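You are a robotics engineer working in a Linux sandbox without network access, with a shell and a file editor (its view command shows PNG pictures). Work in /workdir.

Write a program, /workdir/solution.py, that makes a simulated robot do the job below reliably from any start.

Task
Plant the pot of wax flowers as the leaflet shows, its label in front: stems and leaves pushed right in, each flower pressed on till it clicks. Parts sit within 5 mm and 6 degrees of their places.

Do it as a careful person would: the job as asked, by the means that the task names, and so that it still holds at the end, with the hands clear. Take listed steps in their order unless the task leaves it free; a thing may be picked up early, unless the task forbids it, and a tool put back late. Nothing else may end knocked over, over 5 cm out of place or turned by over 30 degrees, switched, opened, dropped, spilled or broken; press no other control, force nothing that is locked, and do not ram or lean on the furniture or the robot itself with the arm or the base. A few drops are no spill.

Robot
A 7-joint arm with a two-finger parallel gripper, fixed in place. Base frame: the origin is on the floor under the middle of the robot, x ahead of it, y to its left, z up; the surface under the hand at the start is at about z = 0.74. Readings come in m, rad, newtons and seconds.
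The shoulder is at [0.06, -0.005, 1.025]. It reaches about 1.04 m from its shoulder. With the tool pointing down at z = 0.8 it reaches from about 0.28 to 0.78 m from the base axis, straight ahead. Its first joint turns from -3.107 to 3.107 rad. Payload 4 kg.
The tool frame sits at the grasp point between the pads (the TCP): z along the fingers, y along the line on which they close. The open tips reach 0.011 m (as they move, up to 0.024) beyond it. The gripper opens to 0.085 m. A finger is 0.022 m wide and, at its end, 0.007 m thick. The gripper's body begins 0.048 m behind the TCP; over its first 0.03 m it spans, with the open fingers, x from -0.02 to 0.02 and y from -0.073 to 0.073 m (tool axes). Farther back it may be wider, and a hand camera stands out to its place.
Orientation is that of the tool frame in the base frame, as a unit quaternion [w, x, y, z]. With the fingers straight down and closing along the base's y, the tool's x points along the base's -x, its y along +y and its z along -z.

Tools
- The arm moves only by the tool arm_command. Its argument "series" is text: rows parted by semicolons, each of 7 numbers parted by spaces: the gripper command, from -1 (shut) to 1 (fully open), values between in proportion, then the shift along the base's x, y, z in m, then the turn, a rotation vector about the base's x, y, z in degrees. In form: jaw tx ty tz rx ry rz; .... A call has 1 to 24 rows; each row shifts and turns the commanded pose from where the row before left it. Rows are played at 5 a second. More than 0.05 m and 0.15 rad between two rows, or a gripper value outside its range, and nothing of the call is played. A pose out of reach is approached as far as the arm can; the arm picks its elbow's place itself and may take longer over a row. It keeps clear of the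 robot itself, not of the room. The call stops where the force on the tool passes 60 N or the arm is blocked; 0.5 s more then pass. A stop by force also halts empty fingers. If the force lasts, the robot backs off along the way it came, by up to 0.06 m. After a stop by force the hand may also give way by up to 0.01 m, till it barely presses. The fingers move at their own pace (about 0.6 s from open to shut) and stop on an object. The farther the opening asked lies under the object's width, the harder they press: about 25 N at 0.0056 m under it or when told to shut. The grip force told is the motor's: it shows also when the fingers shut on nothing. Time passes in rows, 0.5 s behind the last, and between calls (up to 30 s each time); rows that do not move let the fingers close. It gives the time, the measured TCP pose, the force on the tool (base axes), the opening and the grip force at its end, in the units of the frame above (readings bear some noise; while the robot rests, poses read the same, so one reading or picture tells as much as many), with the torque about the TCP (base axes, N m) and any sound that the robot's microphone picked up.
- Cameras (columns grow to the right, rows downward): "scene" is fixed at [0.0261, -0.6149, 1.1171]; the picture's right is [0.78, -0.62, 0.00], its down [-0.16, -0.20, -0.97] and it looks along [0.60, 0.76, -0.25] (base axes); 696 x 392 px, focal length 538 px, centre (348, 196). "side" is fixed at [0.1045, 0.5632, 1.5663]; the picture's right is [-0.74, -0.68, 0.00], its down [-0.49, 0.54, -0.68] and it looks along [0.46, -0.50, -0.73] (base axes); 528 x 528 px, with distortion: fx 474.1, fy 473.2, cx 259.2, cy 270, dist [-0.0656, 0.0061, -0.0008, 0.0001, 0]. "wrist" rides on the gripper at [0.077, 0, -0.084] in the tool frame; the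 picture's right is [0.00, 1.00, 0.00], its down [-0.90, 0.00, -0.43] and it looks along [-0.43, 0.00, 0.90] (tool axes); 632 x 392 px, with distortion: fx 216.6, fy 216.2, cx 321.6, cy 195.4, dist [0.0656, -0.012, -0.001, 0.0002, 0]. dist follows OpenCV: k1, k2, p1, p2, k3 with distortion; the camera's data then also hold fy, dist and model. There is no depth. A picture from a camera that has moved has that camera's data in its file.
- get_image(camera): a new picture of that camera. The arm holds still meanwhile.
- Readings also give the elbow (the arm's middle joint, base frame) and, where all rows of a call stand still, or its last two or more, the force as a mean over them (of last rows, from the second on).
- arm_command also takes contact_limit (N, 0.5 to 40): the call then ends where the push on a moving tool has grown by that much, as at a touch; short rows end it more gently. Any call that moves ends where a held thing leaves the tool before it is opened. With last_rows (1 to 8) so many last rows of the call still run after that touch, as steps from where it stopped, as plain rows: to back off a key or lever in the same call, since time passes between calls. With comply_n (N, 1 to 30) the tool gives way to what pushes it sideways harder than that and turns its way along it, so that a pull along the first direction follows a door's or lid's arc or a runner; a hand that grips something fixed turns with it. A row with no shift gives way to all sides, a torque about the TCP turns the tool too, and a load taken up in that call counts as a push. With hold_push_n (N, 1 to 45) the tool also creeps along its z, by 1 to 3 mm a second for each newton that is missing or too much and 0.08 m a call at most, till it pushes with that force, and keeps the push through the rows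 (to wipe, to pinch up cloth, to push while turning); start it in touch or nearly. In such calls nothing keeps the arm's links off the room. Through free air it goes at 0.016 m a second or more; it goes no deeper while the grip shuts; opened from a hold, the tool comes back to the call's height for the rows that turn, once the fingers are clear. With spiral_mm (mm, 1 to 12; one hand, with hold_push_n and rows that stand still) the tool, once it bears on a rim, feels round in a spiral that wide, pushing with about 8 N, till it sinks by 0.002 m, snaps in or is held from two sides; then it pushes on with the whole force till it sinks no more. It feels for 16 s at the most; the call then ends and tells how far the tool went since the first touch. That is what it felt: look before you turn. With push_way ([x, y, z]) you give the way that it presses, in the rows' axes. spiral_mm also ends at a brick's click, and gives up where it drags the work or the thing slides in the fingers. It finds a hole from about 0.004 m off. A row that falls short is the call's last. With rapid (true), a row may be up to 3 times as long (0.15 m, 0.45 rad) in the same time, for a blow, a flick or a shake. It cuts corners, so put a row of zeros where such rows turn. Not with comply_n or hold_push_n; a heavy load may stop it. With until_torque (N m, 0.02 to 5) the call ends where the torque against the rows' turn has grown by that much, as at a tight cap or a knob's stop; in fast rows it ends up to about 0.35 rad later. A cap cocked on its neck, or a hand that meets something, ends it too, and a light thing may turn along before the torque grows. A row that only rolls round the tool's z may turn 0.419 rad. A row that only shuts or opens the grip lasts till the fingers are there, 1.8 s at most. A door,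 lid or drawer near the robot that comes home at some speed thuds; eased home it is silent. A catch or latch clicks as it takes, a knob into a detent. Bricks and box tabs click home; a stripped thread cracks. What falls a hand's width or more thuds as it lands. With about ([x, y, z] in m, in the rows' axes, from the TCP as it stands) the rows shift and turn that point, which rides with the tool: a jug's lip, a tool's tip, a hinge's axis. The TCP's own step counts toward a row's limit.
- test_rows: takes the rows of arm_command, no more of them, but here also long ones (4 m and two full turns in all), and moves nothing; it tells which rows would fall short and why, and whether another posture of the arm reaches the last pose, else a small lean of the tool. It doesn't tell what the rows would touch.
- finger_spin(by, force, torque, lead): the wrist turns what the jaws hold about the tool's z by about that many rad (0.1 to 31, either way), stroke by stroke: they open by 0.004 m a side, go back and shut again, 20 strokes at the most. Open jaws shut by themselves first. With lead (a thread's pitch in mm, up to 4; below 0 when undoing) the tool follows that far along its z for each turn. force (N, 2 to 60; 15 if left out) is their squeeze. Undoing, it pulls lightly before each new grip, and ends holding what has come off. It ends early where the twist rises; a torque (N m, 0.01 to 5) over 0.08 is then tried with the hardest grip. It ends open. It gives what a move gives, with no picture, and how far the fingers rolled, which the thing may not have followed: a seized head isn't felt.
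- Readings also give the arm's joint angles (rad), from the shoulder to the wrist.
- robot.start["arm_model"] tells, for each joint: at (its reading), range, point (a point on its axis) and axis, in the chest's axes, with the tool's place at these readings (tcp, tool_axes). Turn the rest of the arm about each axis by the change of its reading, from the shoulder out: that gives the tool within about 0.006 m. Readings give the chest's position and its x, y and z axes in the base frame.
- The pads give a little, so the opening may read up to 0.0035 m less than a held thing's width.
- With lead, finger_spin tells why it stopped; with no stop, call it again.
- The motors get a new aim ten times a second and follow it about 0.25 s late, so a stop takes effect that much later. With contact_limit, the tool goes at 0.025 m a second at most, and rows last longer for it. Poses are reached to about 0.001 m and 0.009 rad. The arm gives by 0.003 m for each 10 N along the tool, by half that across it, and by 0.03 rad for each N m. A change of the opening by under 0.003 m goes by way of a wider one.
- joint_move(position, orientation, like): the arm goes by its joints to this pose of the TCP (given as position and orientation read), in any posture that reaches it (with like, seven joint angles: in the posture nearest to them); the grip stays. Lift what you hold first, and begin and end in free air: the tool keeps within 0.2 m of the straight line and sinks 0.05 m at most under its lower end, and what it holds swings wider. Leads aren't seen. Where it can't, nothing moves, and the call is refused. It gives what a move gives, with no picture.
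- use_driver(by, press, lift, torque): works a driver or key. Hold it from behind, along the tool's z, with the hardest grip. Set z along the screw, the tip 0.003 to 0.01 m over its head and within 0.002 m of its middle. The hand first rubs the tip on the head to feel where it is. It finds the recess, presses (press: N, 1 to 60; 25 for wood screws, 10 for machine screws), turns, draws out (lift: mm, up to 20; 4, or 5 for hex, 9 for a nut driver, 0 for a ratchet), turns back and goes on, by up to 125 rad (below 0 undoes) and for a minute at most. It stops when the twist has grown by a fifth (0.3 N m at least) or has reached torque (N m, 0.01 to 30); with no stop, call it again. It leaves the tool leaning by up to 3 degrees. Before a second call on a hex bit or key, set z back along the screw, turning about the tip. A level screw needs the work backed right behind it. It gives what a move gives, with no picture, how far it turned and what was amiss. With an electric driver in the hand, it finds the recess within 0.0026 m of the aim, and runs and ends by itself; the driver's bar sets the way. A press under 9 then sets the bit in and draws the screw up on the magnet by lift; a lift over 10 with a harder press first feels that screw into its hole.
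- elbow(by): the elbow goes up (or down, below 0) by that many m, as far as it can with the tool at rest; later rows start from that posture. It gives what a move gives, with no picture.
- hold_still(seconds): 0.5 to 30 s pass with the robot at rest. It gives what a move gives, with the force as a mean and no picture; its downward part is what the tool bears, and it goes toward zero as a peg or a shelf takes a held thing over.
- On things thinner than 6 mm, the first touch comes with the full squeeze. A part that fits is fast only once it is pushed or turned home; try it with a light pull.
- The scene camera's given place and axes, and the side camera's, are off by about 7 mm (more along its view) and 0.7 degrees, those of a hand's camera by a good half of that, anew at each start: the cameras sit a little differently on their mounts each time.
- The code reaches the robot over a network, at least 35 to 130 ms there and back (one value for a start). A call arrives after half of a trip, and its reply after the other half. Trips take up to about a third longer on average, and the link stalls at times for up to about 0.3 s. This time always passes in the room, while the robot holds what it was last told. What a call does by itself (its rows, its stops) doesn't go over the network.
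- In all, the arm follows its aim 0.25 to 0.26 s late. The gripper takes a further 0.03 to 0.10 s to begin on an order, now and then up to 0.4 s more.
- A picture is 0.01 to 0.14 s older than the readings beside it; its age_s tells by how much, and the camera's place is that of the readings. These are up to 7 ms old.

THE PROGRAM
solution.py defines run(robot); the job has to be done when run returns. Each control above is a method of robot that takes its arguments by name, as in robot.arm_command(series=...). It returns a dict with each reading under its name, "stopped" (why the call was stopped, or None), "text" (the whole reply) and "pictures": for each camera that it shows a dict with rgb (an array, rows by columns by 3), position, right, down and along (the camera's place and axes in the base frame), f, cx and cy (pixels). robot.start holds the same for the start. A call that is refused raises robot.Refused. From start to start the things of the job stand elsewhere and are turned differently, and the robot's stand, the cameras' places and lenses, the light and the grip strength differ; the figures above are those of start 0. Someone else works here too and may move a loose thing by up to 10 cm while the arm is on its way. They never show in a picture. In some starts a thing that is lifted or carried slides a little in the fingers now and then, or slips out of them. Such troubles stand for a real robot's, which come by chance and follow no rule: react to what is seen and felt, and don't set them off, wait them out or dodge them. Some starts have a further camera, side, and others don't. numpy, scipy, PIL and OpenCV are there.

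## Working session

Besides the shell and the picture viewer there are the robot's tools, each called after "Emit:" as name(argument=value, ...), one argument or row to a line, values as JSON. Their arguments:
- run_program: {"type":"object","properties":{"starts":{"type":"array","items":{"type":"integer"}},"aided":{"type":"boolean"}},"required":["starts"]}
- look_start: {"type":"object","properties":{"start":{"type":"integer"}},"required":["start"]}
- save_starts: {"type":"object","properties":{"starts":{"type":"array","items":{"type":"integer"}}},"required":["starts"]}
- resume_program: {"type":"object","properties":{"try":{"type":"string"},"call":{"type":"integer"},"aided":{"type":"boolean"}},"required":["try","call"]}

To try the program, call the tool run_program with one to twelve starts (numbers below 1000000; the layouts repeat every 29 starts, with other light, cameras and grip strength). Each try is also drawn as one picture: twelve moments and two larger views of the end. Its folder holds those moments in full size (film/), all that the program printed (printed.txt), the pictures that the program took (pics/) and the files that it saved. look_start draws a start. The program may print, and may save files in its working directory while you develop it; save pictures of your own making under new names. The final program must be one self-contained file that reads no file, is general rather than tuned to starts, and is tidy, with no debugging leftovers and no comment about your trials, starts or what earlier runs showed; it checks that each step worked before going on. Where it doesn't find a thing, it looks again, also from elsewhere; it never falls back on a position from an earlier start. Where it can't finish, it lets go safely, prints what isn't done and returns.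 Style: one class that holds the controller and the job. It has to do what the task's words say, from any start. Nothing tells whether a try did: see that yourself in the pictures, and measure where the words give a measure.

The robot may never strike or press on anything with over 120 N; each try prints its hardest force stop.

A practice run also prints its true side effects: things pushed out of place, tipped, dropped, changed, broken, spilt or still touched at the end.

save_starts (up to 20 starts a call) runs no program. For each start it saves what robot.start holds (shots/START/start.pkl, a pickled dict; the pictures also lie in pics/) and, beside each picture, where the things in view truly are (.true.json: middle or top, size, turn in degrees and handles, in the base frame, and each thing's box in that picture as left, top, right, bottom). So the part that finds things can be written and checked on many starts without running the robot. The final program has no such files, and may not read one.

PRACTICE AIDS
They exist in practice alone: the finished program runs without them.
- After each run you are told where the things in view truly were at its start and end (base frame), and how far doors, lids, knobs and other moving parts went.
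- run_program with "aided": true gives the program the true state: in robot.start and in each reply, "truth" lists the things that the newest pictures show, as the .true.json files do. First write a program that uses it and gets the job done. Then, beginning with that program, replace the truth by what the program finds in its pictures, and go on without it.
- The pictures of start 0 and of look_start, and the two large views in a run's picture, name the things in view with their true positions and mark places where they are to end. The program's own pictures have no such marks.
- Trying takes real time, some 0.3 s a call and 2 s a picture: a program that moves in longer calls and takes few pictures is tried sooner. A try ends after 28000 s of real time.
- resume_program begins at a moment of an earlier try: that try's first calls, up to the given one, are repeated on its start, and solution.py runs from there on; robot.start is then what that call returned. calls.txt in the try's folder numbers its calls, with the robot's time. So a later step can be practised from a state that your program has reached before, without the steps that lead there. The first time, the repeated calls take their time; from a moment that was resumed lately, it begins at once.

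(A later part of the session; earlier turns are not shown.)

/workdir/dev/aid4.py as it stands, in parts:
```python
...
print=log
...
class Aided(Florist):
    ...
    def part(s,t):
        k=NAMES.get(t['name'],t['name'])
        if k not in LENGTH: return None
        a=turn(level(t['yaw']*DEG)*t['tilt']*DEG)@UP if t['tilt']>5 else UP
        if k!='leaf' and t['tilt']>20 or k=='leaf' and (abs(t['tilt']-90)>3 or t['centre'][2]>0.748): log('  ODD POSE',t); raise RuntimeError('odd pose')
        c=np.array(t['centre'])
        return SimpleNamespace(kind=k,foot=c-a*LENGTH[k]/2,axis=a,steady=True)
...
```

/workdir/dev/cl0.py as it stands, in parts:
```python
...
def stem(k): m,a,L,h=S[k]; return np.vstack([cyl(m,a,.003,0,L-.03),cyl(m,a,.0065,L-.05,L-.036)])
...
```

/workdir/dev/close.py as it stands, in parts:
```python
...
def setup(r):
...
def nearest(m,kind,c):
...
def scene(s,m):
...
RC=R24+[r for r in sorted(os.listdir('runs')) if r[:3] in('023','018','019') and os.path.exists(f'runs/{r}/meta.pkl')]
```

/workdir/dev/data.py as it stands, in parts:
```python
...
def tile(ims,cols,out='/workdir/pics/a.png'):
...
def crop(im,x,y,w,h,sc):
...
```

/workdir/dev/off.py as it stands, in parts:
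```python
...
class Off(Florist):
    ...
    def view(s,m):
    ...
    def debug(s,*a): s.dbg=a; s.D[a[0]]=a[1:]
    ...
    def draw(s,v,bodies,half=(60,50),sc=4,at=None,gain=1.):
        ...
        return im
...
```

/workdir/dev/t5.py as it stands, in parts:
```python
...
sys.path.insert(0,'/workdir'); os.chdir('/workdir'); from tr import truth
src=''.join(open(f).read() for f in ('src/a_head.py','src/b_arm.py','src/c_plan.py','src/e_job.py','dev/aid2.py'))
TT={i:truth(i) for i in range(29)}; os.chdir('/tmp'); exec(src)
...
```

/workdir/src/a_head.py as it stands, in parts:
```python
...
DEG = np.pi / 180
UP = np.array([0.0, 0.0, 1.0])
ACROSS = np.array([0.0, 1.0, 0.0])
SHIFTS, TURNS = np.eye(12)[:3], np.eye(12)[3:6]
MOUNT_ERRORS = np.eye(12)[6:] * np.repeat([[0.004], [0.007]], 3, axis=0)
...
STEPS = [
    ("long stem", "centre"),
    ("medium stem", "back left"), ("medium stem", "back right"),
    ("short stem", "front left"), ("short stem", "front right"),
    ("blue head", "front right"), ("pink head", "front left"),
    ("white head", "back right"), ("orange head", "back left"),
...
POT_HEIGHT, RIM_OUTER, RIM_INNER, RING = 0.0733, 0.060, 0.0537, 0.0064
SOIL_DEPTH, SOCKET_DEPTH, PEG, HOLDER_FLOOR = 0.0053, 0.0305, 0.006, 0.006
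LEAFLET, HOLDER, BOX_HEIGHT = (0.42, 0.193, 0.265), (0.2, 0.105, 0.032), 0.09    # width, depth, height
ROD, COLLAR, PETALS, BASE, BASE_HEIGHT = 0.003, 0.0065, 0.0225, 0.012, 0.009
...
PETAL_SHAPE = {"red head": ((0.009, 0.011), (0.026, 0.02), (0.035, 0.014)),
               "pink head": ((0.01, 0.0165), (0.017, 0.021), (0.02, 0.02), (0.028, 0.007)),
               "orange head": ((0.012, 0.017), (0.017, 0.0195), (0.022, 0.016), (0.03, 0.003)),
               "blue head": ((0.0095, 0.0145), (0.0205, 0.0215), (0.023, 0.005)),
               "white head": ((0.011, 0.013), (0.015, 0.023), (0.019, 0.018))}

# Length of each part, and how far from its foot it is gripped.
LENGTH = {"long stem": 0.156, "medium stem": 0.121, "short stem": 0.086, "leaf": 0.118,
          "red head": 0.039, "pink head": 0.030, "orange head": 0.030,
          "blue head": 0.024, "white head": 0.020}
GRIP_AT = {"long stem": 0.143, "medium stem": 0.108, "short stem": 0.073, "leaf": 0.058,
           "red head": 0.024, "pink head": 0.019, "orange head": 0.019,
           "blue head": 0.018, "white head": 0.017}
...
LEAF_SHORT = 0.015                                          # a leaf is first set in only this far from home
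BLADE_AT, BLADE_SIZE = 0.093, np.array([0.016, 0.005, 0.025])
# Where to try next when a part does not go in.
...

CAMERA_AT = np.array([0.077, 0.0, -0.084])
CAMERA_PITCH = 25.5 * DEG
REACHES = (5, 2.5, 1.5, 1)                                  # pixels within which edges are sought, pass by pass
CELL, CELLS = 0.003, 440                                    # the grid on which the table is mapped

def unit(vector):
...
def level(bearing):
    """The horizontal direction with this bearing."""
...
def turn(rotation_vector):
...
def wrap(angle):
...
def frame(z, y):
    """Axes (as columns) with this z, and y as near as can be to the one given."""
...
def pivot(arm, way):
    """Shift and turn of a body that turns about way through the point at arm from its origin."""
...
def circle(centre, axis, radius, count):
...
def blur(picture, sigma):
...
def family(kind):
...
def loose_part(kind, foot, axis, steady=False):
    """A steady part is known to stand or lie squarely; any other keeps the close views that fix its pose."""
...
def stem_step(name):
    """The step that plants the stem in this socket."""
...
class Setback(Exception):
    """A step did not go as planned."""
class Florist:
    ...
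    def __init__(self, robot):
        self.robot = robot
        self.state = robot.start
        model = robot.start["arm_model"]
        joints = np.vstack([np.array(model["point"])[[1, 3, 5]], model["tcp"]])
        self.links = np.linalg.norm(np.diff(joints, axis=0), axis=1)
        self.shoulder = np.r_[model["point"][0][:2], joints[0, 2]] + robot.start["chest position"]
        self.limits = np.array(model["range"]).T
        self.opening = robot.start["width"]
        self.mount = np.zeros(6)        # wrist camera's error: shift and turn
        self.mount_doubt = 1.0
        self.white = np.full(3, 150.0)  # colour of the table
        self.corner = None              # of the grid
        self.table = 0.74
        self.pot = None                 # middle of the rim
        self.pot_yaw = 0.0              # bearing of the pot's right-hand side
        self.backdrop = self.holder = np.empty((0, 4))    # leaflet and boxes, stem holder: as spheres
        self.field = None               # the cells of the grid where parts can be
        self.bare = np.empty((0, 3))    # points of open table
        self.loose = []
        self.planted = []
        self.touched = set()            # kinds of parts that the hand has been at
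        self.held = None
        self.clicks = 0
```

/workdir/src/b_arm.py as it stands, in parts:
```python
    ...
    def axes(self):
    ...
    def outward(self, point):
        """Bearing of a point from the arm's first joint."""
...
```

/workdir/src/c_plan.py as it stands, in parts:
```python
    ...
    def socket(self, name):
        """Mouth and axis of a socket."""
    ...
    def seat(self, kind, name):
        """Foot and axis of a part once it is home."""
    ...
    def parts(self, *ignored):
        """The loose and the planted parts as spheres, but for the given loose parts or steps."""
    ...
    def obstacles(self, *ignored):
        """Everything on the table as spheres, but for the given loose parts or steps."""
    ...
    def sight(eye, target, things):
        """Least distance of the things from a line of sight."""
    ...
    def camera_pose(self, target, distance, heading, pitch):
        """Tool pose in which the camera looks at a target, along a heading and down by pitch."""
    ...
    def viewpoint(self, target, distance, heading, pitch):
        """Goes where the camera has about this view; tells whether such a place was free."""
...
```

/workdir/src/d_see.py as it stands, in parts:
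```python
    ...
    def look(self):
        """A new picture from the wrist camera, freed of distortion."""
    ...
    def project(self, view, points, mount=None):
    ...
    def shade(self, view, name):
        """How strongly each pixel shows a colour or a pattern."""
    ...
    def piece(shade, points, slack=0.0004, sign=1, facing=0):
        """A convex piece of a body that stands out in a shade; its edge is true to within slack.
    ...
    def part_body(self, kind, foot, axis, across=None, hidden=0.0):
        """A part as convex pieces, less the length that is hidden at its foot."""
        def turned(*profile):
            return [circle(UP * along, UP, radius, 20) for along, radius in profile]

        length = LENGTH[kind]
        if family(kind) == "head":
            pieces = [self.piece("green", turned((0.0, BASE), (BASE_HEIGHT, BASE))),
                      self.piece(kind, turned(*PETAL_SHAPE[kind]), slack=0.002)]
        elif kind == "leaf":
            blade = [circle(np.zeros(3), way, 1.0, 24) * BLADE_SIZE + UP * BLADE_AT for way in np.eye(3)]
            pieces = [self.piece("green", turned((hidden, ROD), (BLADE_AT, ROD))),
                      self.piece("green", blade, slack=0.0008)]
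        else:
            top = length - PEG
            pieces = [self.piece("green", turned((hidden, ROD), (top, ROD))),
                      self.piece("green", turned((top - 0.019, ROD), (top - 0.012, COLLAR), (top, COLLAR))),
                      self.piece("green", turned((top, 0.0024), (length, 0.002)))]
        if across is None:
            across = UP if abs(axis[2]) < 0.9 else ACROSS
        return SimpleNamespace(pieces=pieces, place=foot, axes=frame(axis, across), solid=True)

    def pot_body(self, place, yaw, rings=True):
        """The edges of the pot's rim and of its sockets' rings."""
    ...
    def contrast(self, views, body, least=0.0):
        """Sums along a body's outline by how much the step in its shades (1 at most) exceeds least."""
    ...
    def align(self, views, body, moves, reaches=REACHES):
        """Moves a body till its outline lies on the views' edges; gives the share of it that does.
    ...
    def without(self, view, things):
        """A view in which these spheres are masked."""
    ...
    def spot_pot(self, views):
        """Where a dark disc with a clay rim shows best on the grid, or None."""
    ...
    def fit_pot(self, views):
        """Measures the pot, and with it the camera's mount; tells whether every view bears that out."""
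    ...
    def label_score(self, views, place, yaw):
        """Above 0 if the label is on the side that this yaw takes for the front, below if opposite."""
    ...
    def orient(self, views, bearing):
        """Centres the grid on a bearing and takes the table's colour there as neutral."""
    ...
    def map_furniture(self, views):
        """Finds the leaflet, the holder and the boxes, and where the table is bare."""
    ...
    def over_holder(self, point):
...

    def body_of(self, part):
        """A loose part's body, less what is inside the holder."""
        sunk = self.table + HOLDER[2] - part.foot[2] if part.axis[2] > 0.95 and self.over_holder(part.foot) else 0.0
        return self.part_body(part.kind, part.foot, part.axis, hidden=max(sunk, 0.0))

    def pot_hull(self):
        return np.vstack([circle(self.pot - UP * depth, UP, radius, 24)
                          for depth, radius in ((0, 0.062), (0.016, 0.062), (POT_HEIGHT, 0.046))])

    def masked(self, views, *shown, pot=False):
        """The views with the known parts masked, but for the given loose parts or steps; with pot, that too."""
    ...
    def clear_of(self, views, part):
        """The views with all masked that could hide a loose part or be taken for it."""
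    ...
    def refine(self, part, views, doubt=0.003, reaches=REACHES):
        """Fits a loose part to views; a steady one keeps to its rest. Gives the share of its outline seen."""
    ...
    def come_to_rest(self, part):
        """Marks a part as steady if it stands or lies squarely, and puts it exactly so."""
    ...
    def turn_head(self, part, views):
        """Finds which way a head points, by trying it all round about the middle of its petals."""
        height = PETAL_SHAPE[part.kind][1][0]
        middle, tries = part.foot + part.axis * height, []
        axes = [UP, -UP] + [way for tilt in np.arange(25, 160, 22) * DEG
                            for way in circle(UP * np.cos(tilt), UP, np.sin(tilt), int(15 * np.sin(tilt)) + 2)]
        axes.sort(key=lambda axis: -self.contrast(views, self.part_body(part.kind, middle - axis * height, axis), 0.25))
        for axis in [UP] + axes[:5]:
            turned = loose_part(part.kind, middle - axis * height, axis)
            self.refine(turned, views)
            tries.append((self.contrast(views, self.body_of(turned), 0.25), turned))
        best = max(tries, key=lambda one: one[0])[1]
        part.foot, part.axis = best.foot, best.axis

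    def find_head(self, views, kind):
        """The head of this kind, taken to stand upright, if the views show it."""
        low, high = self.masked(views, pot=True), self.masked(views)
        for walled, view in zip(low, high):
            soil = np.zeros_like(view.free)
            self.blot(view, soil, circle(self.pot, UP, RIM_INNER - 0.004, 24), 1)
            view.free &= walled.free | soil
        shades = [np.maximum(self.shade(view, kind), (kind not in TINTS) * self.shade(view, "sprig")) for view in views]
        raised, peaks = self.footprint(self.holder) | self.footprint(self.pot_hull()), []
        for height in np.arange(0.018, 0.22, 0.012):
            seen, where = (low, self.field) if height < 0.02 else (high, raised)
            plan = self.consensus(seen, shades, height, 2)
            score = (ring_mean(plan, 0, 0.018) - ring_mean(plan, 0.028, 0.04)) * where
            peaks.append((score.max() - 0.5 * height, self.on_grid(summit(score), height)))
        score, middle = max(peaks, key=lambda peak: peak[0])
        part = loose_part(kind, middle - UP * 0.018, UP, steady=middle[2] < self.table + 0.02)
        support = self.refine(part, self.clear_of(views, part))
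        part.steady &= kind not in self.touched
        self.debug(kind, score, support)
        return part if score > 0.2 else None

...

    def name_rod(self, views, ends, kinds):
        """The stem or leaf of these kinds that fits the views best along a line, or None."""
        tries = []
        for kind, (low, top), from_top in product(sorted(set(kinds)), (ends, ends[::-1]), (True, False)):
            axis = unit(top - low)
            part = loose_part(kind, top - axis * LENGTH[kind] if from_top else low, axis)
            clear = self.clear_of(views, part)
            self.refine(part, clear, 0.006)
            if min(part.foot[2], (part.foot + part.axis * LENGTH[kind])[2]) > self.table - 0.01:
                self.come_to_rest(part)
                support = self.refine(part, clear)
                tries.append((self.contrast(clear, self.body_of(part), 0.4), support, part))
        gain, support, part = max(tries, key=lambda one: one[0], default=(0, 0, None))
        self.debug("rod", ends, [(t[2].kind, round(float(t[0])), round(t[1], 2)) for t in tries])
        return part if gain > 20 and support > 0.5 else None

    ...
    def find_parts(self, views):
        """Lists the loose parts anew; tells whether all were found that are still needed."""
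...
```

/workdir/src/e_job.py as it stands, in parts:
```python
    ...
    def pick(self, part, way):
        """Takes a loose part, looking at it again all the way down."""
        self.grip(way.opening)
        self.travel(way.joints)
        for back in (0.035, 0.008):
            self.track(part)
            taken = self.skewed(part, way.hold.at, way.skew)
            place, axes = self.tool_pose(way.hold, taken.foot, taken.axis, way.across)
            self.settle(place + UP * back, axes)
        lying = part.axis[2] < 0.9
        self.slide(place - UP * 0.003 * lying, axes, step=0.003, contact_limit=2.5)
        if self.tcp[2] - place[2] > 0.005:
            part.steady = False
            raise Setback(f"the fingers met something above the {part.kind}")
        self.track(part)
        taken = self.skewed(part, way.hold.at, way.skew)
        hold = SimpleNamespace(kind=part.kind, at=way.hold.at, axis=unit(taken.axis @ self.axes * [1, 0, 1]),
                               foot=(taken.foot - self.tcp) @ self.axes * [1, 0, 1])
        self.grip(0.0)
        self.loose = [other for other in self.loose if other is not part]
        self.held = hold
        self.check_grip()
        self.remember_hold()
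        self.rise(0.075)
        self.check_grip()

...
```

```bash
cd /workdir && python3 - <<'E'
p='src/d_see.py'; s=open(p).read()
a=s.index('        length = LENGTH[kind]\n        if family(kind) == "head":\n            pieces = [self.piece("green", turned((0.0'); b=s.index('        if across is None:')
s=s[:a]+'''        length = LENGTH[kind]
        if family(kind) == "head":
            pieces = [self.piece("green", turned((0.0, BASE), (BASE_HEIGHT, BASE))),
                      self.piece(kind, turned(*PETAL_SHAPE[kind]), slack=0.002)]
        else:
            pieces = [self.piece("green", turned((hidden + 0.001, 0.0026), (length - 0.02, 0.0026)))]
        if kind == "leaf":
            blade = [circle(np.zeros(3), way, 1.0, 24) * BLADE_SIZE + UP * BLADE_AT for way in np.eye(3)]
            pieces.append(self.piece("green", blade, slack=0.0006))
        elif family(kind) == "stem":
            pieces += [self.piece("green", turned(*np.add(shape, (length, 0)))) for shape in (COLLAR_SHAPE, PEG_SHAPE)]
'''+s[b:]
a=s.index('    def body_of'); b=s.index('    def pot_hull')
s=s[:a]+'''    def sunk(self, part):
        """How much of a loose part's length is inside the holder or the pot."""
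        in_pot = np.linalg.norm(part.foot[:2] - self.pot[:2]) < 0.04
        if part.axis[2] < 0.85 or not (in_pot or self.over_holder(part.foot)):
            return 0.0
        return max(0.0, (self.table + (POT_HEIGHT if in_pot else HOLDER[2]) - part.foot[2]) / part.axis[2])

    def body_of(self, part):
        return self.part_body(part.kind, part.foot, part.axis, hidden=self.sunk(part))

'''+s[b:]
s=s.replace("        part.steady &= kind not in self.touched\n","        part.steady = False\n")
s=s.replace('''            tries.append((self.contrast(views, self.body_of(turned), 0.25), turned))
        best = max(tries, key=lambda one: one[0])[1]
''','''            tries.append((self.contrast(views, self.body_of(turned), 0.25), turned))
        self.debug("turn", [(round(float(g)), int(np.arccos(t.axis[2]) / DEG)) for g, t in tries])
        best = max(tries, key=lambda one: one[0])[1]
''')
s+='''
    # ------------------------------------------------------------ looking around

    def views_of(self, target, distance, ways, count=None):
        """Views of a target from the first free ones of these ways: heading from outward and pitch, in degrees."""
        views = []
        for heading, pitch in ways:
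            if len(views) != count and self.viewpoint(target, distance, self.outward(target) + heading * DEG, pitch * DEG):
                views.append(self.look())
        return views

    def overlook(self, bearing, reach, pitch, distance=0.42):
        """A view from high up of the table at this bearing and distance from the robot."""
        return self.views_of(np.r_[self.shoulder[:2], self.table] + reach * level(bearing), distance, [(180, pitch)])

    def seek_pot(self):
        """Looks from side to side for the pot; gives its rough place."""
        first, views = self.outward(self.tcp if self.pot is None else self.pot), []
        for swing in (0, 30, -30, 60, -60, 90, -90):
            views += self.overlook(first + swing * DEG, 0.57, 106, 0.48)
            if views:
                self.orient(views, first + swing * DEG)
                place = self.spot_pot(views)
                if place is not None:
                    return place
        raise Setback("the pot was not seen")

    def place_pot(self, place):
        """Takes the pot to be about here. If it was moved, then this is now where it belongs."""
        if self.pot is None or np.linalg.norm(place - self.pot) > 0.02:
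            self.home = place
        self.pot = place

    def measure_pot(self, others=()):
        """Measures the pot from all round, and which way its label faces; gives the views."""
        height = 0.08 if len(self.planted) > 4 else 0.0
        views = self.views_of(self.pot, 0.18 + height, ((250, 55), (180, 60), (110, 55), (40, 60)))
        self.pot_lost = len(views) < 2 or not self.fit_pot(views)
        if self.pot_lost:
            raise Setback("the pot could not be measured")
        self.mount_doubt = 0.2
        if not self.planted:
            views += self.views_of(self.pot, 0.28, ((30, 33), (330, 33)), count=1)
            score = self.label_score([*views, *others], self.pot, self.pot_yaw)
            self.debug("label", score)
            self.pot_yaw += np.pi * (score < -0.03)
        return views

    def survey(self):
        """Finds everything on the table anew, each time from slightly other places."""
        self.grip(0.006)
        middle = self.outward(self.seek_pot() if self.pot_lost else self.pot)
        side, views = np.sign(self.outward(self.tcp) - middle + 1e-9), []
        self.surveys += 1
        aside = (0.0, 0.0, 1.0, -1.0)[self.surveys % 4]
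        for reach, pitch, bearings in SURVEY:
            for bearing in bearings:
                views += self.overlook(middle + (side * bearing + 5 * aside) * DEG, reach + 0.03 * aside, pitch)
        self.orient(views, middle)
        place = self.spot_pot(views)
        if place is None:
            self.pot_lost = True
            raise Setback("the pot was not seen")
        rim = self.pot_body(place, 0.0, rings=False)
        self.align(self.masked(views), rim, [*SHIFTS[:2] * 0.005, *MOUNT_ERRORS * self.mount_doubt])
        self.place_pot(rim.place)
        self.map_furniture(views)
        complete = self.find_parts(views)
        views += self.measure_pot(views)
        if not complete:
            self.find_parts(views + self.views_of(self.pot - UP * 0.05, 0.3, ((320, 40), (260, 40), (180, 50), (100, 40))))
        self.stale = False

    def lose(self, part, reason):
        """Forgets a loose part that is not as it was taken to be."""
        self.loose, self.stale = [other for other in self.loose if other is not part], True
        raise Setback(f"the {part.kind} {reason}")

    def inspect(self, part):
        """Measures from close by how a loose part lies."""
        head = family(part.kind) == "head"
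        middle, things = part.foot + part.axis * LENGTH[part.kind] / 2, self.obstacles(part)
        distance, ways = 0.16 if head else 0.2, []
        things = things[np.linalg.norm(things[:, :3] - middle, axis=1) > 0.03]
        for pitch, heading in product((33, 55) if head else (55, 70), (300, 230, 130, 60, 180)):
            eye = self.camera_pose(middle, distance, self.outward(middle) + heading * DEG, pitch * DEG)
            if self.sight(eye[0] + eye[1] @ CAMERA_AT, middle, things) > 0.012:
                ways.append((heading, pitch))
        self.grip(0.006)
        views = self.views_of(middle, distance, ways + [(250, 80), (110, 80), (180, 80)], count=3)
        clear = self.clear_of(views, part)
        if head:
            self.refine(part, clear, 0.006, WIDE_REACHES)
            self.turn_head(part, clear)
        else:
            self.refine(part, clear, 0.006, WIDE_REACHES)
            found = self.name_rod(views, part.foot + np.outer([0, LENGTH[part.kind]], part.axis), [part.kind], part)
            part.foot, part.axis = (found or part).foot, (found or part).axis
        self.come_to_rest(part)
        support = self.refine(part, clear)
        self.debug("inspected", part, support, len(views))
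        if len(views) < 2 or support < 0.35:
            self.lose(part, "was not seen from close by")
        part.views = views

    def track(self, part, strict=True):
        """Corrects a loose part's pose from a new view; if strict, it must still be there."""
        views, seen = self.clear_of([self.look()], part), loose_part(part.kind, part.foot, part.axis, part.steady)
        support = self.refine(seen, views, reaches=WIDE_REACHES)
        moved = np.linalg.norm(seen.foot - part.foot + (seen.axis - part.axis) * GRIP_AT[part.kind])
        self.debug("tracked", seen, support, moved, strict)
        if strict and (support < 0.3 or moved > (0.006 if part.views else 0.012)):
            self.lose(part, "is not where it was")
        if part.views and (family(part.kind) == "head" or not part.steady):
            self.refine(part, self.clear_of(part.views, part) + views)
        elif support > 0.4:
            part.foot, part.axis = seen.foot, seen.axis

    def track_pot(self, view):
        """Corrects the pot's pose from a view."""
        body = self.pot_body(self.pot, self.pot_yaw)
        support = self.align(self.masked([view]), body, [*SHIFTS[:2] * 0.0015, TURNS[2] * 0.008], WIDE_REACHES)
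        self.debug("pot tracked", body, support)
        if support < 0.3:
            self.pot_lost = True
            raise Setback("the pot is not where it was")
        self.pot, self.pot_yaw = body.place, np.arctan2(body.axes[1, 0], body.axes[0, 0])

    def held_body(self, slide=0.0, swing=0.0, hidden=0.0):
        """The held part's body, had it slid toward its foot and swung about the grip by that much."""
        hold = self.held
        axis = turn(ACROSS * swing) @ hold.axis
        foot = hold.foot + hold.axis * hold.at - axis * (hold.at + slide)
        return self.part_body(hold.kind, self.tcp + self.axes @ foot, self.axes @ axis,
                              self.axes @ np.cross(axis, ACROSS), hidden)

    def petal_drift(self, view):
        """By how many pixels the held head's petals have moved in the picture since it was taken."""
        pictures = []
        for one in (self.held.view, view):
            light = self.shade(one, "light")
            detail = blur(light, 1) - blur(light, 3)
            pictures.append(np.clip(128 + 50 * detail / np.sqrt(blur(detail ** 2, 6) + 1e-4), 0, 255).astype(np.uint8))
        hold = self.held
        middle = self.tcp + self.axes @ (hold.foot + hold.axis * LENGTH[hold.kind] * 0.75)
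        column, row = self.project(view, middle).astype(int)
        match = cv2.matchTemplate(pictures[1][row - 38:row + 39, column - 24:column + 25],
                                  pictures[0][row - 18:row + 19, column - 22:column + 23], cv2.TM_CCOEFF_NORMED).max(1)
        best = np.clip(match.argmax(), 1, len(match) - 2)
        before, peak, after = match[best - 1:best + 2]
        self.debug("drift", best - 20 + (after - before) / (4 * peak - 2 * before - 2 * after), peak)
        return abs(best - 20 + (after - before) / (4 * peak - 2 * before - 2 * after))

    def track_hold(self, view):
        """Follows a stem that slides or swings in the fingers. A head or a leaf that does has to be taken anew."""
        hold = self.held
        if family(hold.kind) == "head":
            if self.petal_drift(view) > 2.5:
                raise Setback(f"the {hold.kind} has slid in the fingers")
            return
        views = [self.without(view, self.parts())]
        slide, swing = max(product(np.arange(-6, 7, 2) * 0.001, np.arange(-16, 17) * DEG), key=lambda guess: (
            self.contrast(views, self.held_body(*guess), 0.3) - 400 * abs(guess[0]) - 25 * abs(guess[1])))
        body = self.held_body(slide, swing)
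        grip = body.axes[:, 2] * hold.at
        support = self.align(views, body, [
            self.axes[:, 0] * 0.001, self.axes[:, 1] * 0.0005, body.axes[:, 2] * 0.0015,
            0.03 * pivot(grip, self.axes[:, 1]), 0.006 * pivot(grip, body.axes[:, 1])], (2.5, 1.5, 1))
        foot, axis = (body.place - self.tcp) @ self.axes, body.axes[:, 2] @ self.axes
        self.debug("hold", support, slide, swing / DEG, (foot - hold.foot) * 1000)
        if support > 0.4:
            change = np.linalg.norm(foot - hold.foot)
            hold.foot, hold.axis = foot, axis
            if hold.kind == "leaf" and change > 0.004:
                raise Setback("the leaf has slid in the fingers")

    def is_inside(self, name):
        """Whether the held stem or leaf, now pushed in, still runs straight to its socket."""
        hidden = (self.socket(name)[0] - self.tcp - self.axes @ self.held.foot) @ self.socket(name)[1]
        body = self.held_body(hidden=hidden + 0.003)
        support = self.align([self.look()], body, [self.axes[:, 1] * 0.001])
        self.debug("inside", support)
        return support > 0.2

    def fit_planted(self, views, step, across=None, proud=0.0, doubt=0.001):
        """Fits a planted part that may stand proud of its seat. Gives its body and the share of its outline seen."""
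        kind, name = step
        foot, axis = self.seat(kind, name)
        body = self.part_body(kind, foot + axis * proud, axis, across, hidden=SOCKET_DEPTH - proud + 0.002)
        arm = self.socket(name)[0] - axis * SOCKET_DEPTH / 2 - body.place
        moves = [*(0.025 * pivot(arm, way) for way in body.axes.T[:2]), *SHIFTS[:2] * 0.0005,
                 axis * doubt, np.r_[0, 0, 0, axis * 0.1 * (kind == "leaf")]]
        return body, self.align(self.masked(views, step, stem_step(name)), body, moves, WIDE_REACHES)

    def stem_top(self, view, name):
        """The tip of the peg on a planted stem."""
        step = stem_step(name)
        body, support = self.fit_planted([view], step)
        self.debug("stem top", step, body, support)
        if support < 0.3:
            raise Setback(f"the {step[0]} is not to be seen in its socket")
        return body.place + body.axes[:, 2] * LENGTH[step[0]]

    def measure_blade(self, name):
        """The normal of a planted leaf's blade, and how far the leaf stands proud of its seat."""
        step = ("leaf", name)
        foot, axis = self.seat(*step)
        inward = (np.arctan2(-axis[1], -axis[0]) - self.outward(foot)) / DEG
        views = self.views_of(foot + axis * BLADE_AT, 0.16, [(inward + swing, pitch) for swing, pitch in (
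            (0, 65), (50, 35), (-50, 35), (25, 60), (-25, 60))], count=3)
        clear = self.masked(views, step)
        across, proud = max(product(circle(np.zeros(3), axis, 1.0, 24)[:12], np.arange(0, 0.02, 0.004)), key=lambda guess: (
            self.contrast(clear, self.part_body("leaf", foot + axis * guess[1], axis, guess[0], SOCKET_DEPTH), 0.25)))
        body, support = self.fit_planted(views, step, across, proud, doubt=0.003)
        self.debug("blade", step, body, support, len(views))
        if support < 0.25:
            self.planted.remove(step)
            self.stale = True
            raise Setback("the leaf is not in its socket")
        return unit(np.cross(axis, np.cross(body.axes[:, 1], axis))), (body.place - foot) @ axis
'''
s=s.replace('''    def name_rod(self, views, ends, kinds):
        """The stem or leaf of these kinds that fits the views best along a line, or None."""''','''    def name_rod(self, views, ends, kinds, known=None):
        """The stem or leaf of these kinds that fits the views best along a line, or None."""''')
s=s.replace('''            clear = self.clear_of(views, part)
            self.refine(part, clear, 0.006)
''','''            clear = self.clear_of(views, known or part)
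            self.refine(part, clear, 0.006)
''')
open(p,'w').write(s)

p='src/a_head.py'; s=open(p).read()
s=s.replace("BLADE_AT, BLADE_SIZE = 0.093, np.array([0.016, 0.005, 0.025])","BLADE_AT, BLADE_SIZE = 0.092, np.array([0.016, 0.005, 0.026])")
s=s.replace('''# Length of each part,''','''# A stem's collar and peg, likewise, from its top.
COLLAR_SHAPE = ((-0.023, 0.0026), (-0.0156, 0.0061), (-0.0052, 0.0061))
PEG_SHAPE = ((-0.006, 0.0019), (0.0, 0.0019))

# Length of each part,''')
s=s.replace("CELL, CELLS = 0.003","WIDE_REACHES = (10,) + REACHES\nCELL, CELLS = 0.003")
s=s.replace('''CAMERA_AT = ''','''# Rows of views over the table: distance from the robot, pitch, bearings from the pot (in degrees).
SURVEY = ((0.55, 104, (39, 13, -13, -39)), (0.66, 86, (-39, -13, 13, 39)), (0.36, 88, (42, 14, -14, -42)))
CAMERA_AT = ''')
s=s.replace("        self.touched = set()            # kinds of parts that the hand has been at\n","")
s=s.replace("        self.pot_yaw = 0.0 ","        self.home = None                # where the pot belongs\n        self.pot_yaw = 0.0 ")
s=s.replace("        self.clicks = 0\n","        self.clicks = self.surveys = 0\n        self.pot_lost = self.stale = True    # whether the pot, and whether anything, has to be looked for\n")
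open(p,'w').write(s)
E
cat > /tmp/c3.py <<'E'
exec(open('dev/close.py').read())
np.set_printoptions(precision=1); R={}
for r in [r for r in RC if r not in('018_start0','023_start57')]:
    s,M=setup(r); ref=None
    for m in M:
        tag=m['tag'].split()[0]
        if tag not in('gripped','lifted','hold','inside','potturn'): continue
        scene(s,m); v=s.view(m); k=s.held.kind if s.held else 'none'; f=family(k)
        if tag=='gripped': ref=v; continue
        if tag in('hold','potturn'):
            p0,y0=s.pot,s.pot_yaw
            try: s.track_pot(v)
            except Setback: pass
            b,su=s.D['pot tracked']; R.setdefault('pot '+f,[]).append([*(b.place-p0)[:2]*1000,wrap(np.arctan2(b.axes[1,0],b.axes[0,0])-y0)/DEG,su*100]); s.pot,s.pot_yaw=p0,y0
        if tag=='potturn': continue
        h=s.held; c=s.tcp+s.axes@(h.foot+h.axis*LENGTH[k]/2); t=nearest(m,k,c)
        if t is None: continue
        d=(t['centre']-c)@s.axes*1000; dt=t['tilt']-np.degrees(np.arccos(min(1,(s.axes@h.axis)[2]))); big=np.linalg.norm(d)>2.2 or abs(dt)>3
        name=[n for kk,n in STEPS if (kk,n) not in s.planted][0]
        if tag=='inside':
            s.is_inside(name); R.setdefault('inside '+f,[]).append([s.D['inside'][0]*100])
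            if big: print(r,tag,k,d,round(dt),s.D['inside'])
            continue
        h.view=ref
        try: s.track_hold(v)
        except Setback: pass
        if f=='head':
            row=[s.D['drift'][0],s.D['drift'][1]*100]
            if tag=='hold':
                st=stem_step(name); b,su=s.fit_planted([v],st); mo,a=s.socket(name); P=mo-a*0.015; t2=nearest(m,st[0],P+a*0.05); top=P+unit(t2['centre']-P)*(LENGTH[st[0]]-0.0155) if t2 else None
                if t2: e=(b.place+b.axes[:,2]*LENGTH[st[0]]-top)@frame(a,s.axes[:,1])*1000; R.setdefault('top '+st[0],[]).append([*e,su*100])
        else: row=[*s.D['hold'][3],s.D['hold'][0]*100,s.D['hold'][1]*1000,s.D['hold'][2]]
        if big: print(r,tag,k,d,round(dt),np.array(row))
        else: R.setdefault('hold '+k,[]).append(row)
for k,v in sorted(R.items()): v=np.array(v); print(k,len(v),'mean',v.mean(0),'sd',v.std(0),'min',v.min(0),'max',v.max(0))
E
OMP_NUM_THREADS=1 python3 -W ignore /tmp/c3.py
```

```text
024_start32 lifted leaf [-4.8  0.3  0.3] -1 [-4.2  0.4 -0.3 93.4 -4.   0. ]
024_start32 lifted leaf [-2.4 -0.1  1. ] -1 [-2.   0.5 -0.1 84.4 -2.   0. ]
024_start44 hold long stem [-0.3 -0.3  2.2] 0 [ 0.1  0.5  1.8 96.6  2.   0. ]
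024_start44 hold leaf [-0.7 -0.4 -0.3] -3 [-1.7 -0.6  1.2 87.3  0.  -2. ]
024_start44 hold leaf [-1.2  0.1 -0.7] -4 [-3.  -0.5  7.6 92.6  4.  -7. ]
024_start44 hold leaf [-0.2  0.2 -0.9] -4 [-2.4 -0.5  6.9 92.5  4.  -6. ]
024_start44 inside leaf [-0.7 -0.4 -0.2] -3 (np.float32(0.81395346),)
024_start51 inside long stem [ 2.3 -0.  -1. ] 1 (np.float32(0.8108108),)
024_start51 hold medium stem [ 0.4 -0.2  2.3] -1 [ 1.2 -0.   3.9 74.7  4.   0. ]
024_start51 hold medium stem [ 0.4 -0.3  2.3] -1 [ 1.1 -0.3  2.4 83.1  2.   0. ]
024_start57 hold orange head [-0.4 -0.  -0.2] 4 [-12.3  28.6]
024_start57 hold orange head [-0.1 -0.4  0.5] 4 [-12.6  25.4]
024_start57 hold orange head [ 0.4  0.1 -0.4] 4 [-0.3 24. ]
024_start57 hold orange head [-0.2 -0.1 -0.4] 7 [19.1 25. ]
024_start57 hold orange head [-0.2 -0.6 -0.8] 7 [20.2 22.6]
024_start57 lifted leaf [-1.3  0.5  3.9] -2 [-1.4 -0.5  0.8 91.3  0.  -1. ]
024_start57 hold leaf [-0.8 -0.6 -0.7] 129 [ 0.6  0.1 -0.8  2.5  0.   1. ]
024_start57 hold leaf [-0.4 -0.3 -0.5] 128 [-1.5 -0.  -1.3  9.8 -2.   0. ]
024_start57 hold leaf [-0.3 -0.3 -0.6] 128 [-1.4 -0.  -1.3 16.2 -2.   0. ]
024_start57 hold leaf [-0.8 -0.2 -0.4] 128 [-1.7 -0.  -1.3  5.4 -2.   0. ]
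024_start57 hold leaf [-0.9 -0.2 -0.1] 128 [-1.7 -0.  -1.3 13.  -2.   0. ]
024_start57 hold leaf [-0.7 -0.4 -0.3] 129 [-1.6  0.  -1.3  6.5 -2.   0. ]
024_start57 hold leaf [-0.1 -0.2 -0.6] 129 [-1.6 -0.  -1.3 14.7 -2.   0. ]
024_start57 hold leaf [-0.2  0.5 -0.6] 128 [-1.7 -0.  -1.3  8.7 -2.   0. ]
024_start57 hold leaf [-0.6  0.2 -0.7] 129 [-1.6 -0.  -1.3 10.5 -2.   0. ]
024_start57 hold leaf [-1.1  0.2 -0.2] 129 [-1.9 -0.  -1.3  8.  -2.   0. ]
024_start57 hold leaf [-0.7  0.1 -0.7] 129 [-1.6 -0.  -1.3  9.3 -2.   0. ]
024_start57 hold leaf [-0.8 -0.3 -0.8] 129 [-1.7  0.  -1.3  4.  -2.   0. ]
024_start57 hold leaf [-0.5 -0.3 -0.3] 129 [-1.2 -0.  -1.2 10.4 -2.   0. ]
024_start57 hold leaf [-0.5  0.1  0. ] 130 [-0.  -0.2  0.  27.1  0.   0. ]
024_start57 hold leaf [-0.  -0.4  0.4] 130 [-0.9  0.   0.7  9.6  0.  -1. ]
024_start57 hold leaf [ 0.2 -0.   0.4] 130 [ 0.5 -0.1  0.1 11.8  0.   0. ]
024_start57 hold leaf [-0.1 -0.4  0.1] 130 [-0.6 -0.  -2.1 12.5 -2.   1. ]
024_start57 hold leaf [-0.5  0.4  0.6] 130 [ 1.1 -0.1  1.4 18.2  2.   0. ]
024_start57 hold leaf [-0.3 -0.   0.2] 130 [-0.6 -0.  -0.1 16.9  0.   0. ]
024_start57 hold leaf [ 0.7 -0.2  1.2] 131 [-0.1 -0.  -0.  13.   0.   0. ]
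024_start57 hold leaf [ 0.1 -0.1  0.5] 131 [-0.4 -0.1 -0.1 13.8  0.   0. ]
024_start57 hold leaf [ 0.2 -0.6  0.2] 131 [ 0.3 -0.1  0.  17.1  0.   0. ]
024_start57 hold leaf [-0.5 -0.   0.6] 131 [-0.9 -0.   0.7  6.6  0.  -1. ]
024_start57 hold leaf [-0.3 -0.1  0.8] 130 [-0. -0. -0. 10.  0.  0.]
024_start57 hold leaf [-0.  -0.5  0.4] 131 [-0.6 -0.  -0.1 19.3  0.   0. ]
024_start57 hold leaf [-0.2 -0.2  0.5] 131 [-0.  0.  0.  6.  0.  0.]
024_start57 hold leaf [-1.2  0.7  0.3] 131 [-0.  -0.1  0.  24.6  0.   0. ]
024_start57 hold leaf [-1.2 -0.3  0.7] 131 [-0.7  0.  -1.4 10.7 -2.   0. ]
024_start57 hold leaf [-1.2  0.   0.6] 132 [-0.9 -0.1 -1.5 23.3 -2.   0. ]
024_start57 hold leaf [-0.8  0.2 -0.2] 131 [ 0.2 -0.1  0.  22.3  0.   0. ]
024_start57 hold leaf [-0.6  0.5  0.1] 131 [-1.3 -0.2  0.6 24.8  0.  -1. ]
024_start57 hold leaf [-0.5 -0.2  0.7] 132 [ 0.7 -0.2  0.1 19.3  0.   0. ]
024_start57 hold leaf [-1.   0.2 -0.5] 132 [-0.4 -0.1 -0.1 21.9  0.   0. ]
024_start57 hold leaf [-0.8  0.5  1. ] 132 [ 0.7 -0.1  0.1 15.5  0.   0. ]
024_start57 hold leaf [-0.7  0.4  0.6] 132 [-0.6 -0.  -0.1 14.5  0.   0. ]
024_start57 hold leaf [-1.2  0.3 -0. ] 131 [-0.3 -0.  -0.  18.7  0.   0. ]
024_start57 hold leaf [-0.3 -0.6  0.5] 131 [ 0.   0.   0.  12.4  0.   0. ]
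024_start57 hold leaf [-0.8  0.2  0.5] 131 [ 0.3 -0.1  0.  18.8  0.   0. ]
024_start57 hold leaf [-1.  -0.4  0.6] 132 [-1.2 -0.   0.6 16.8  0.  -1. ]
024_start57 hold leaf [0.3 0.4 1. ] 130 [-0.   0.   0.   0.3  0.   0. ]
024_start57 hold leaf [0.1 0.3 0.8] 130 [-0.6  0.1 -0.1 14.8  0.   0. ]
024_start57 hold leaf [-0.5 -0.   0.7] 130 [-0.9  0.  -1.3  8.2 -2.   0. ]
024_start57 hold leaf [ 0.1 -0.2  1.1] 131 [-0.6 -0.  -0.1  9.7  0.   0. ]
024_start57 hold leaf [-0.5 -0.   0.3] 130 [ 0.1 -0.   0.   2.6  0.   0. ]
024_start57 hold leaf [-0.2  0.1  0.6] 130 [-0.6 -0.  -0.1  8.2  0.   0. ]
024_start57 hold leaf [-0.3 -0.1  1.2] 130 [-1.  -0.  -1.4  7.9 -2.   0. ]
024_start57 hold leaf [0.3 0.1 0.6] 130 [-0.6 -0.1 -0.1 13.3  0.   0. ]
024_start57 hold leaf [-0.2  0.5  0.8] 131 [ 0.7 -0.   0.1  9.2  0.   0. ]
024_start57 hold leaf [-0.4  0.5  0.8] 131 [-0.5 -0.  -0.1  5.7  0.   0. ]
024_start57 hold leaf [0.4 0.1 0.9] 131 [ 0.5 -0.1 -0.8 15.6  0.   1. ]
024_start57 hold leaf [-0.3 -0.   0.4] 131 [-0.1  0.1  0.  15.7  0.   0. ]
024_start57 hold leaf [-0.3 -0.2  0.6] 131 [-0.3 -0.  -0.   3.5  0.   0. ]
024_start57 hold leaf [-0.2 -0.6  0.5] 131 [-0.  -0.   0.  15.6  0.   0. ]
024_start57 hold leaf [-0.2 -0.1  0.8] 130 [-1.   0.   0.7 14.3  0.  -1. ]
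024_start57 hold leaf [-1.1 -0.  -0.1] 131 [-2.1 -0.   1.4 15.9  0.  -2. ]
024_start57 hold leaf [0.1 0.4 0.1] 130 [-0.6  0.  -0.1  7.   0.   0. ]
024_start57 hold leaf [0.3 0.2 0.2] 131 [ 0.  -0.  -0.   5.2  0.   0. ]
024_start57 hold leaf [-0.9 -0.5 -0.3] 131 [-1.3  0.   0.7  7.2  0.  -1. ]
024_start57 hold leaf [-0.5  0.4 -0.4] 130 [-0.6 -0.1 -0.1  9.7  0.   0. ]
024_start57 hold leaf [-0.4  0.4  0.3] 131 [-0.8 -0.  -0.1  7.4  0.   0. ]
024_start57 hold leaf [-0.6 -0.3  0.3] 131 [-0.9 -0.  -2.  14.9 -2.   1. ]
024_start57 hold leaf [ 0.  -0.5 -0.2] 131 [-1.6  0.   1.5 11.4  0.  -2. ]
024_start57 hold leaf [-0.4 -0.1 -0.1] 131 [-1.1  0.1  0.7 13.7  0.  -1. ]
024_start57 hold leaf [-0.9 -0.3  0.4] 130 [-0.1  0.  -0.   7.7  0.   0. ]
024_start57 hold leaf [-0.3  0.  -0. ] 130 [-1.   0.  -1.2  5.9 -2.   0. ]
hold blue head 12 mean [-0.  83.7] sd [ 0.1 16. ] min [-0.2 45.1] max [ 0.2 97.2]
hold leaf 25 mean [-1.8 -0.1  1.8 62.7  0.4 -2.1] sd [ 2.7  0.4  3.4 31.   1.3  4.2] min [-11.1  -0.8  -0.9   4.4  -2.  -15. ] max [ 0.6  0.5 13.5 93.8  4.   2. ]
hold long stem 18 mean [-2.1  0.6  1.5 93.3  0.9 -0.9] sd [4.8 0.9 3.2 4.1 1.9 2.3] min [-16.7  -0.9  -2.9  85.   -2.   -8. ] max [ 2.1  1.8  8.7 97.2  4.   1. ]
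hold medium stem 30 mean [-1.1  0.1  0.5 92.9  0.1 -0.1] sd [1.1 0.8 1.1 3.4 1.5 0.5] min [-3.6 -1.9 -1.  82.8 -2.  -1. ] max [ 2.1  1.2  2.8 96.8  2.   1. ]
hold orange head 20 mean [-1.7 54.8] sd [ 6.9 30.3] min [-22.3  17.8] max [ 3.4 97.2]
hold pink head 10 mean [ 0.  78.7] sd [ 0.2 12.2] min [-0.2 64.6] max [ 0.5 96. ]
hold red head 9 mean [ 0. 97.] sd [0.1 1.8] min [-0.1 94.2] max [ 0.2 99.3]
hold short stem 32 mean [-0.6  0.  -0.1 84.6 -0.2  0.1] sd [ 1.1  0.4  1.1 11.7  1.2  0.6] min [-2.1 -0.8 -2.  56.4 -2.  -1. ] max [ 2.6  0.8  2.3 94.1  2.   2. ]
hold white head 10 mean [-0.2 74.5] sd [ 0.6 16.2] min [-1.6 44.1] max [ 0.3 93. ]
inside leaf 4 mean [70.7] sd [11.] min [57.4] max [81.7]
inside stem 20 mean [79.8] sd [9.1] min [61.] max [94.]
pot head 47 mean [-0.4  0.   0.  88. ] sd [0.4 0.3 0.  2.9] min [-1.2 -0.4 -0.1 81.9] max [ 0.5  0.7  0.1 94.8]
pot leaf 81 mean [-0.1  0.5 -0.  77.9] sd [0.3 0.7 0.  3.8] min [-1.1 -1.9 -0.1 58.5] max [ 0.6  1.7  0.1 85.1]
pot none 9 mean [-0.4 -0.1 -0.2 89. ] sd [0.3 0.4 0.2 3.3] min [-0.7 -0.7 -0.3 84. ] max [ 0.1  0.6  0.2 94.3]
pot stem 60 mean [-0.3  0.1 -0.  86.4] sd [0.5 0.5 0.1 3.9] min [-1.1 -0.9 -0.2 79.5] max [ 0.6  1.4  0.2 96.1]
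top long stem 6 mean [-0.6 -0.   0.  79.5] sd [0.8 0.7 0.1 6.5] min [-1.6 -0.9 -0.1 71.4] max [ 0.3  1.   0.2 88.6]
top medium stem 27 mean [-1.6  0.5  0.3 84.3] sd [1.3 1.2 0.1 7.3] min [-3.4 -2.4  0.  63.8] max [ 1.7  2.6  0.4 91.4]
top short stem 14 mean [-1.   0.4  0.2 74.4] sd [2.1 1.1 0.2 8.3] min [-3.6 -1.1 -0.1 57.1] max [ 2.2  2.3  0.5 86. ]
```

```bash
cd /workdir && cat > /tmp/c4.py <<'E'
exec(open('dev/close.py').read())
ims=[]
s,M=setup('024_start57'); S=sel(M,'(gripped|hold) orange')
for m in [S[i] for i in (0,1,2,4,6,-1)]: ims.append(crop(rgb(m)*1.8,321,245,100,100,3).clip(0,255))
for r in ('024_start32','024_start44','024_start51'):
    s,M=setup(r)
    for k in ('blue','pink','white','orange'):
        S=sel(M,'hold '+k)
        m=S[1]; scene(s,m); v=s.view(m); name=[n for kk,n in STEPS if (kk,n) not in s.planted][0]; st=stem_step(name); b,su=s.fit_planted([v],st)
        mo,a=s.socket(name); t=nearest(m,st[0],mo+a*.03); print(r,k,((t['centre']-s.seat(*st)[0])@a*1000-LENGTH[st[0]]*500).round(1),t['tilt'],round(np.arccos(b.axes[2,2])/DEG,1),end='; ')
        ims.append(s.draw(s.masked([v],st)[0],[b],(25,25),6,at=b.place+b.axes[:,2]*(LENGTH[st[0]]-.018),gain=1.6))
tile(ims,6)
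E
OMP_NUM_THREADS=1 python3 -W ignore /tmp/c4.py
```

```text
024_start32 blue -1.4 14 14.7; 024_start32 pink -1.0 16 15.5; 024_start32 white -1.0 16 15.1; 024_start32 orange -0.8 16 15.3; 024_start44 blue -1.3 15 14.8; 024_start44 pink -1.1 15 14.7; 024_start44 white -0.9 16 15.4; 024_start44 orange -0.8 16 15.8; 024_start51 blue -1.4 15 14.4; Traceback (most recent call last):
  File "/tmp/c4.py", line 9, in <module>
    m=S[1]; scene(s,m); v=s.view(m); name=[n for kk,n in STEPS if (kk,n) not in s.planted][0]; st=stem_step(name); b,su=s.fit_planted([v],st)
      ~^^^
IndexError: list index out of range
```

View /workdir/pics/a.png

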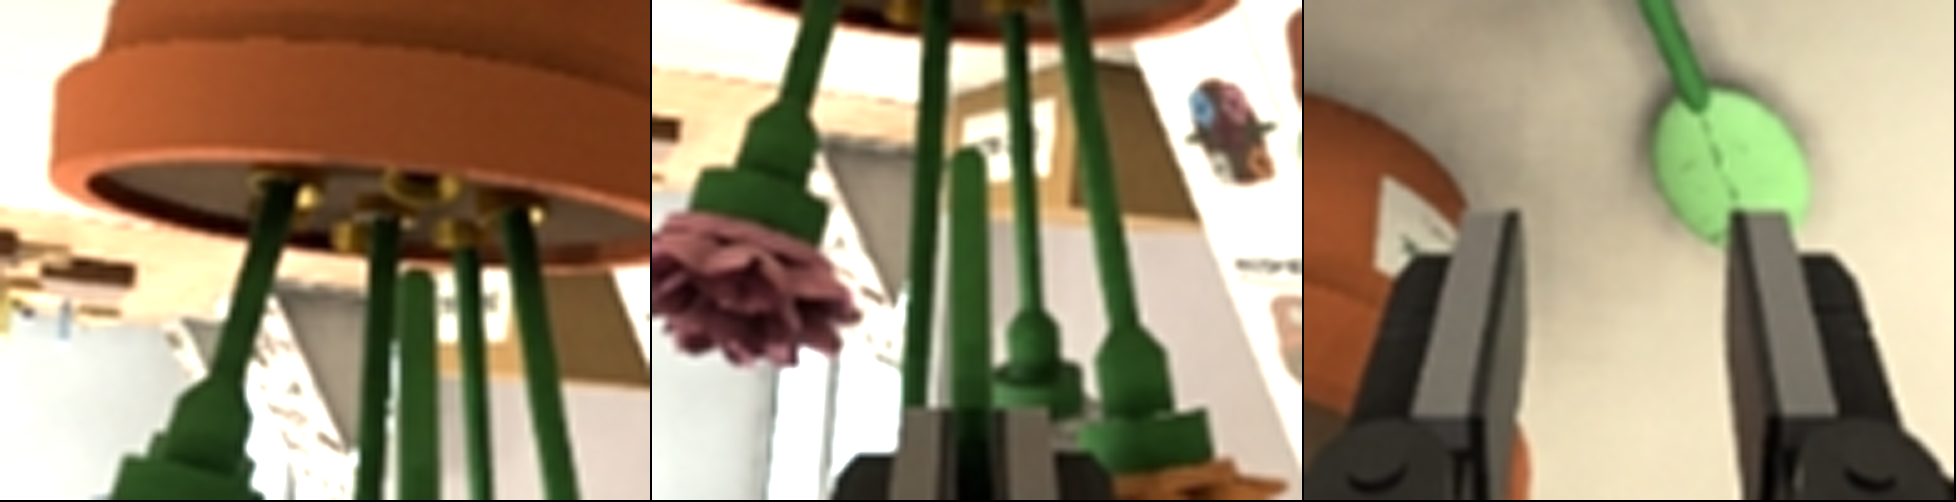

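```bash
cd /workdir && sed -i 's/0.0053, 0.0305, 0.006, 0.006/0.0053, 0.0315, 0.006, 0.006/' src/a_head.py && sed -i "s/('024_start32','024_start44','024_start51')/('024_start32','024_start44','023_start32')/; s/m=S\[1\]; scene/m=(S or sel(M,'hold blue'))[1]; scene/; s/; print(r,k.*$//" /tmp/c4.py && OMP_NUM_THREADS=1 python3 -W ignore /tmp/c4.py; sed -i "s/0.0155/0.0165/; s/if big: print(r,tag,k,d,round(dt),np.array(row))/if big or tag=='lifted' and f!='head': pass/; s/if big: print(r,tag,k,d,round(dt),s.D\['inside'\])/pass/" /tmp/c3.py; OMP_NUM_THREADS=1 python3 -W ignore /tmp/c3.py | grep -E "^(top|hold (leaf|long|med|short))"
```

```text
hold leaf 13 mean [-2.1 -0.2  2.5 77.7  0.8 -3. ] sd [ 3.6  0.4  4.2 16.2  1.7  5.2] min [-11.1  -0.8  -0.8  28.6   0.  -14. ] max [ 0.7  0.5 11.5 91.7  6.   1. ]
hold long stem 11 mean [-0.6  0.3  0.8 92.2  0.5 -0.2] sd [2.2 0.9 2.7 4.1 1.9 0.8] min [-4.7 -0.9 -2.9 85.  -2.  -2. ] max [ 2.1  1.5  5.5 96.9  4.   1. ]
hold medium stem 22 mean [-0.9  0.1  0.5 92.4  0.2 -0.1] sd [1.1 0.8 1.1 3.4 1.5 0.5] min [-3.  -1.7 -1.  82.9 -2.  -1. ] max [ 2.1  1.   2.8 95.9  2.   1. ]
hold short stem 24 mean [-0.6  0.  -0.2 81.7 -0.3 -0.1] sd [ 0.9  0.3  1.1 13.   1.1  0.7] min [-1.9 -0.5 -2.  56.4 -2.  -2. ] max [ 2.6  0.8  2.1 94.1  2.   2. ]
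top long stem 6 mean [-0.2 -0.1  0.  80.2] sd [0.8 0.7 0.1 4.6] min [-1.3 -0.9 -0.1 76.2] max [ 0.8  0.9  0.2 86.8]
top medium stem 27 mean [-1.1  0.4  0.3 83.5] sd [1.3 1.2 0.1 8.2] min [-3.  -2.4  0.1 60.9] max [ 2.2  2.4  0.5 91.4]
top short stem 14 mean [-0.7  0.5  0.2 67.1] sd [ 2.2  1.1  0.2 13.8] min [-4.1 -1.3 -0.1 42.1] max [ 2.5  2.2  0.6 86. ]Traceback (most recent call last):
  File "/tmp/c4.py", line 9, in <module>
    m=(S or sel(M,'hold blue'))[1]; scene(s,m); v=s.view(m); name=[n for kk,n in STEPS if (kk,n) not in s.planted][0]; st=stem_step(name); b,su=s.fit_planted([v],st)
      ~~~~~~~~~~~~~~~~~~~~~~~~~^^^
IndexError: list index out of range
```

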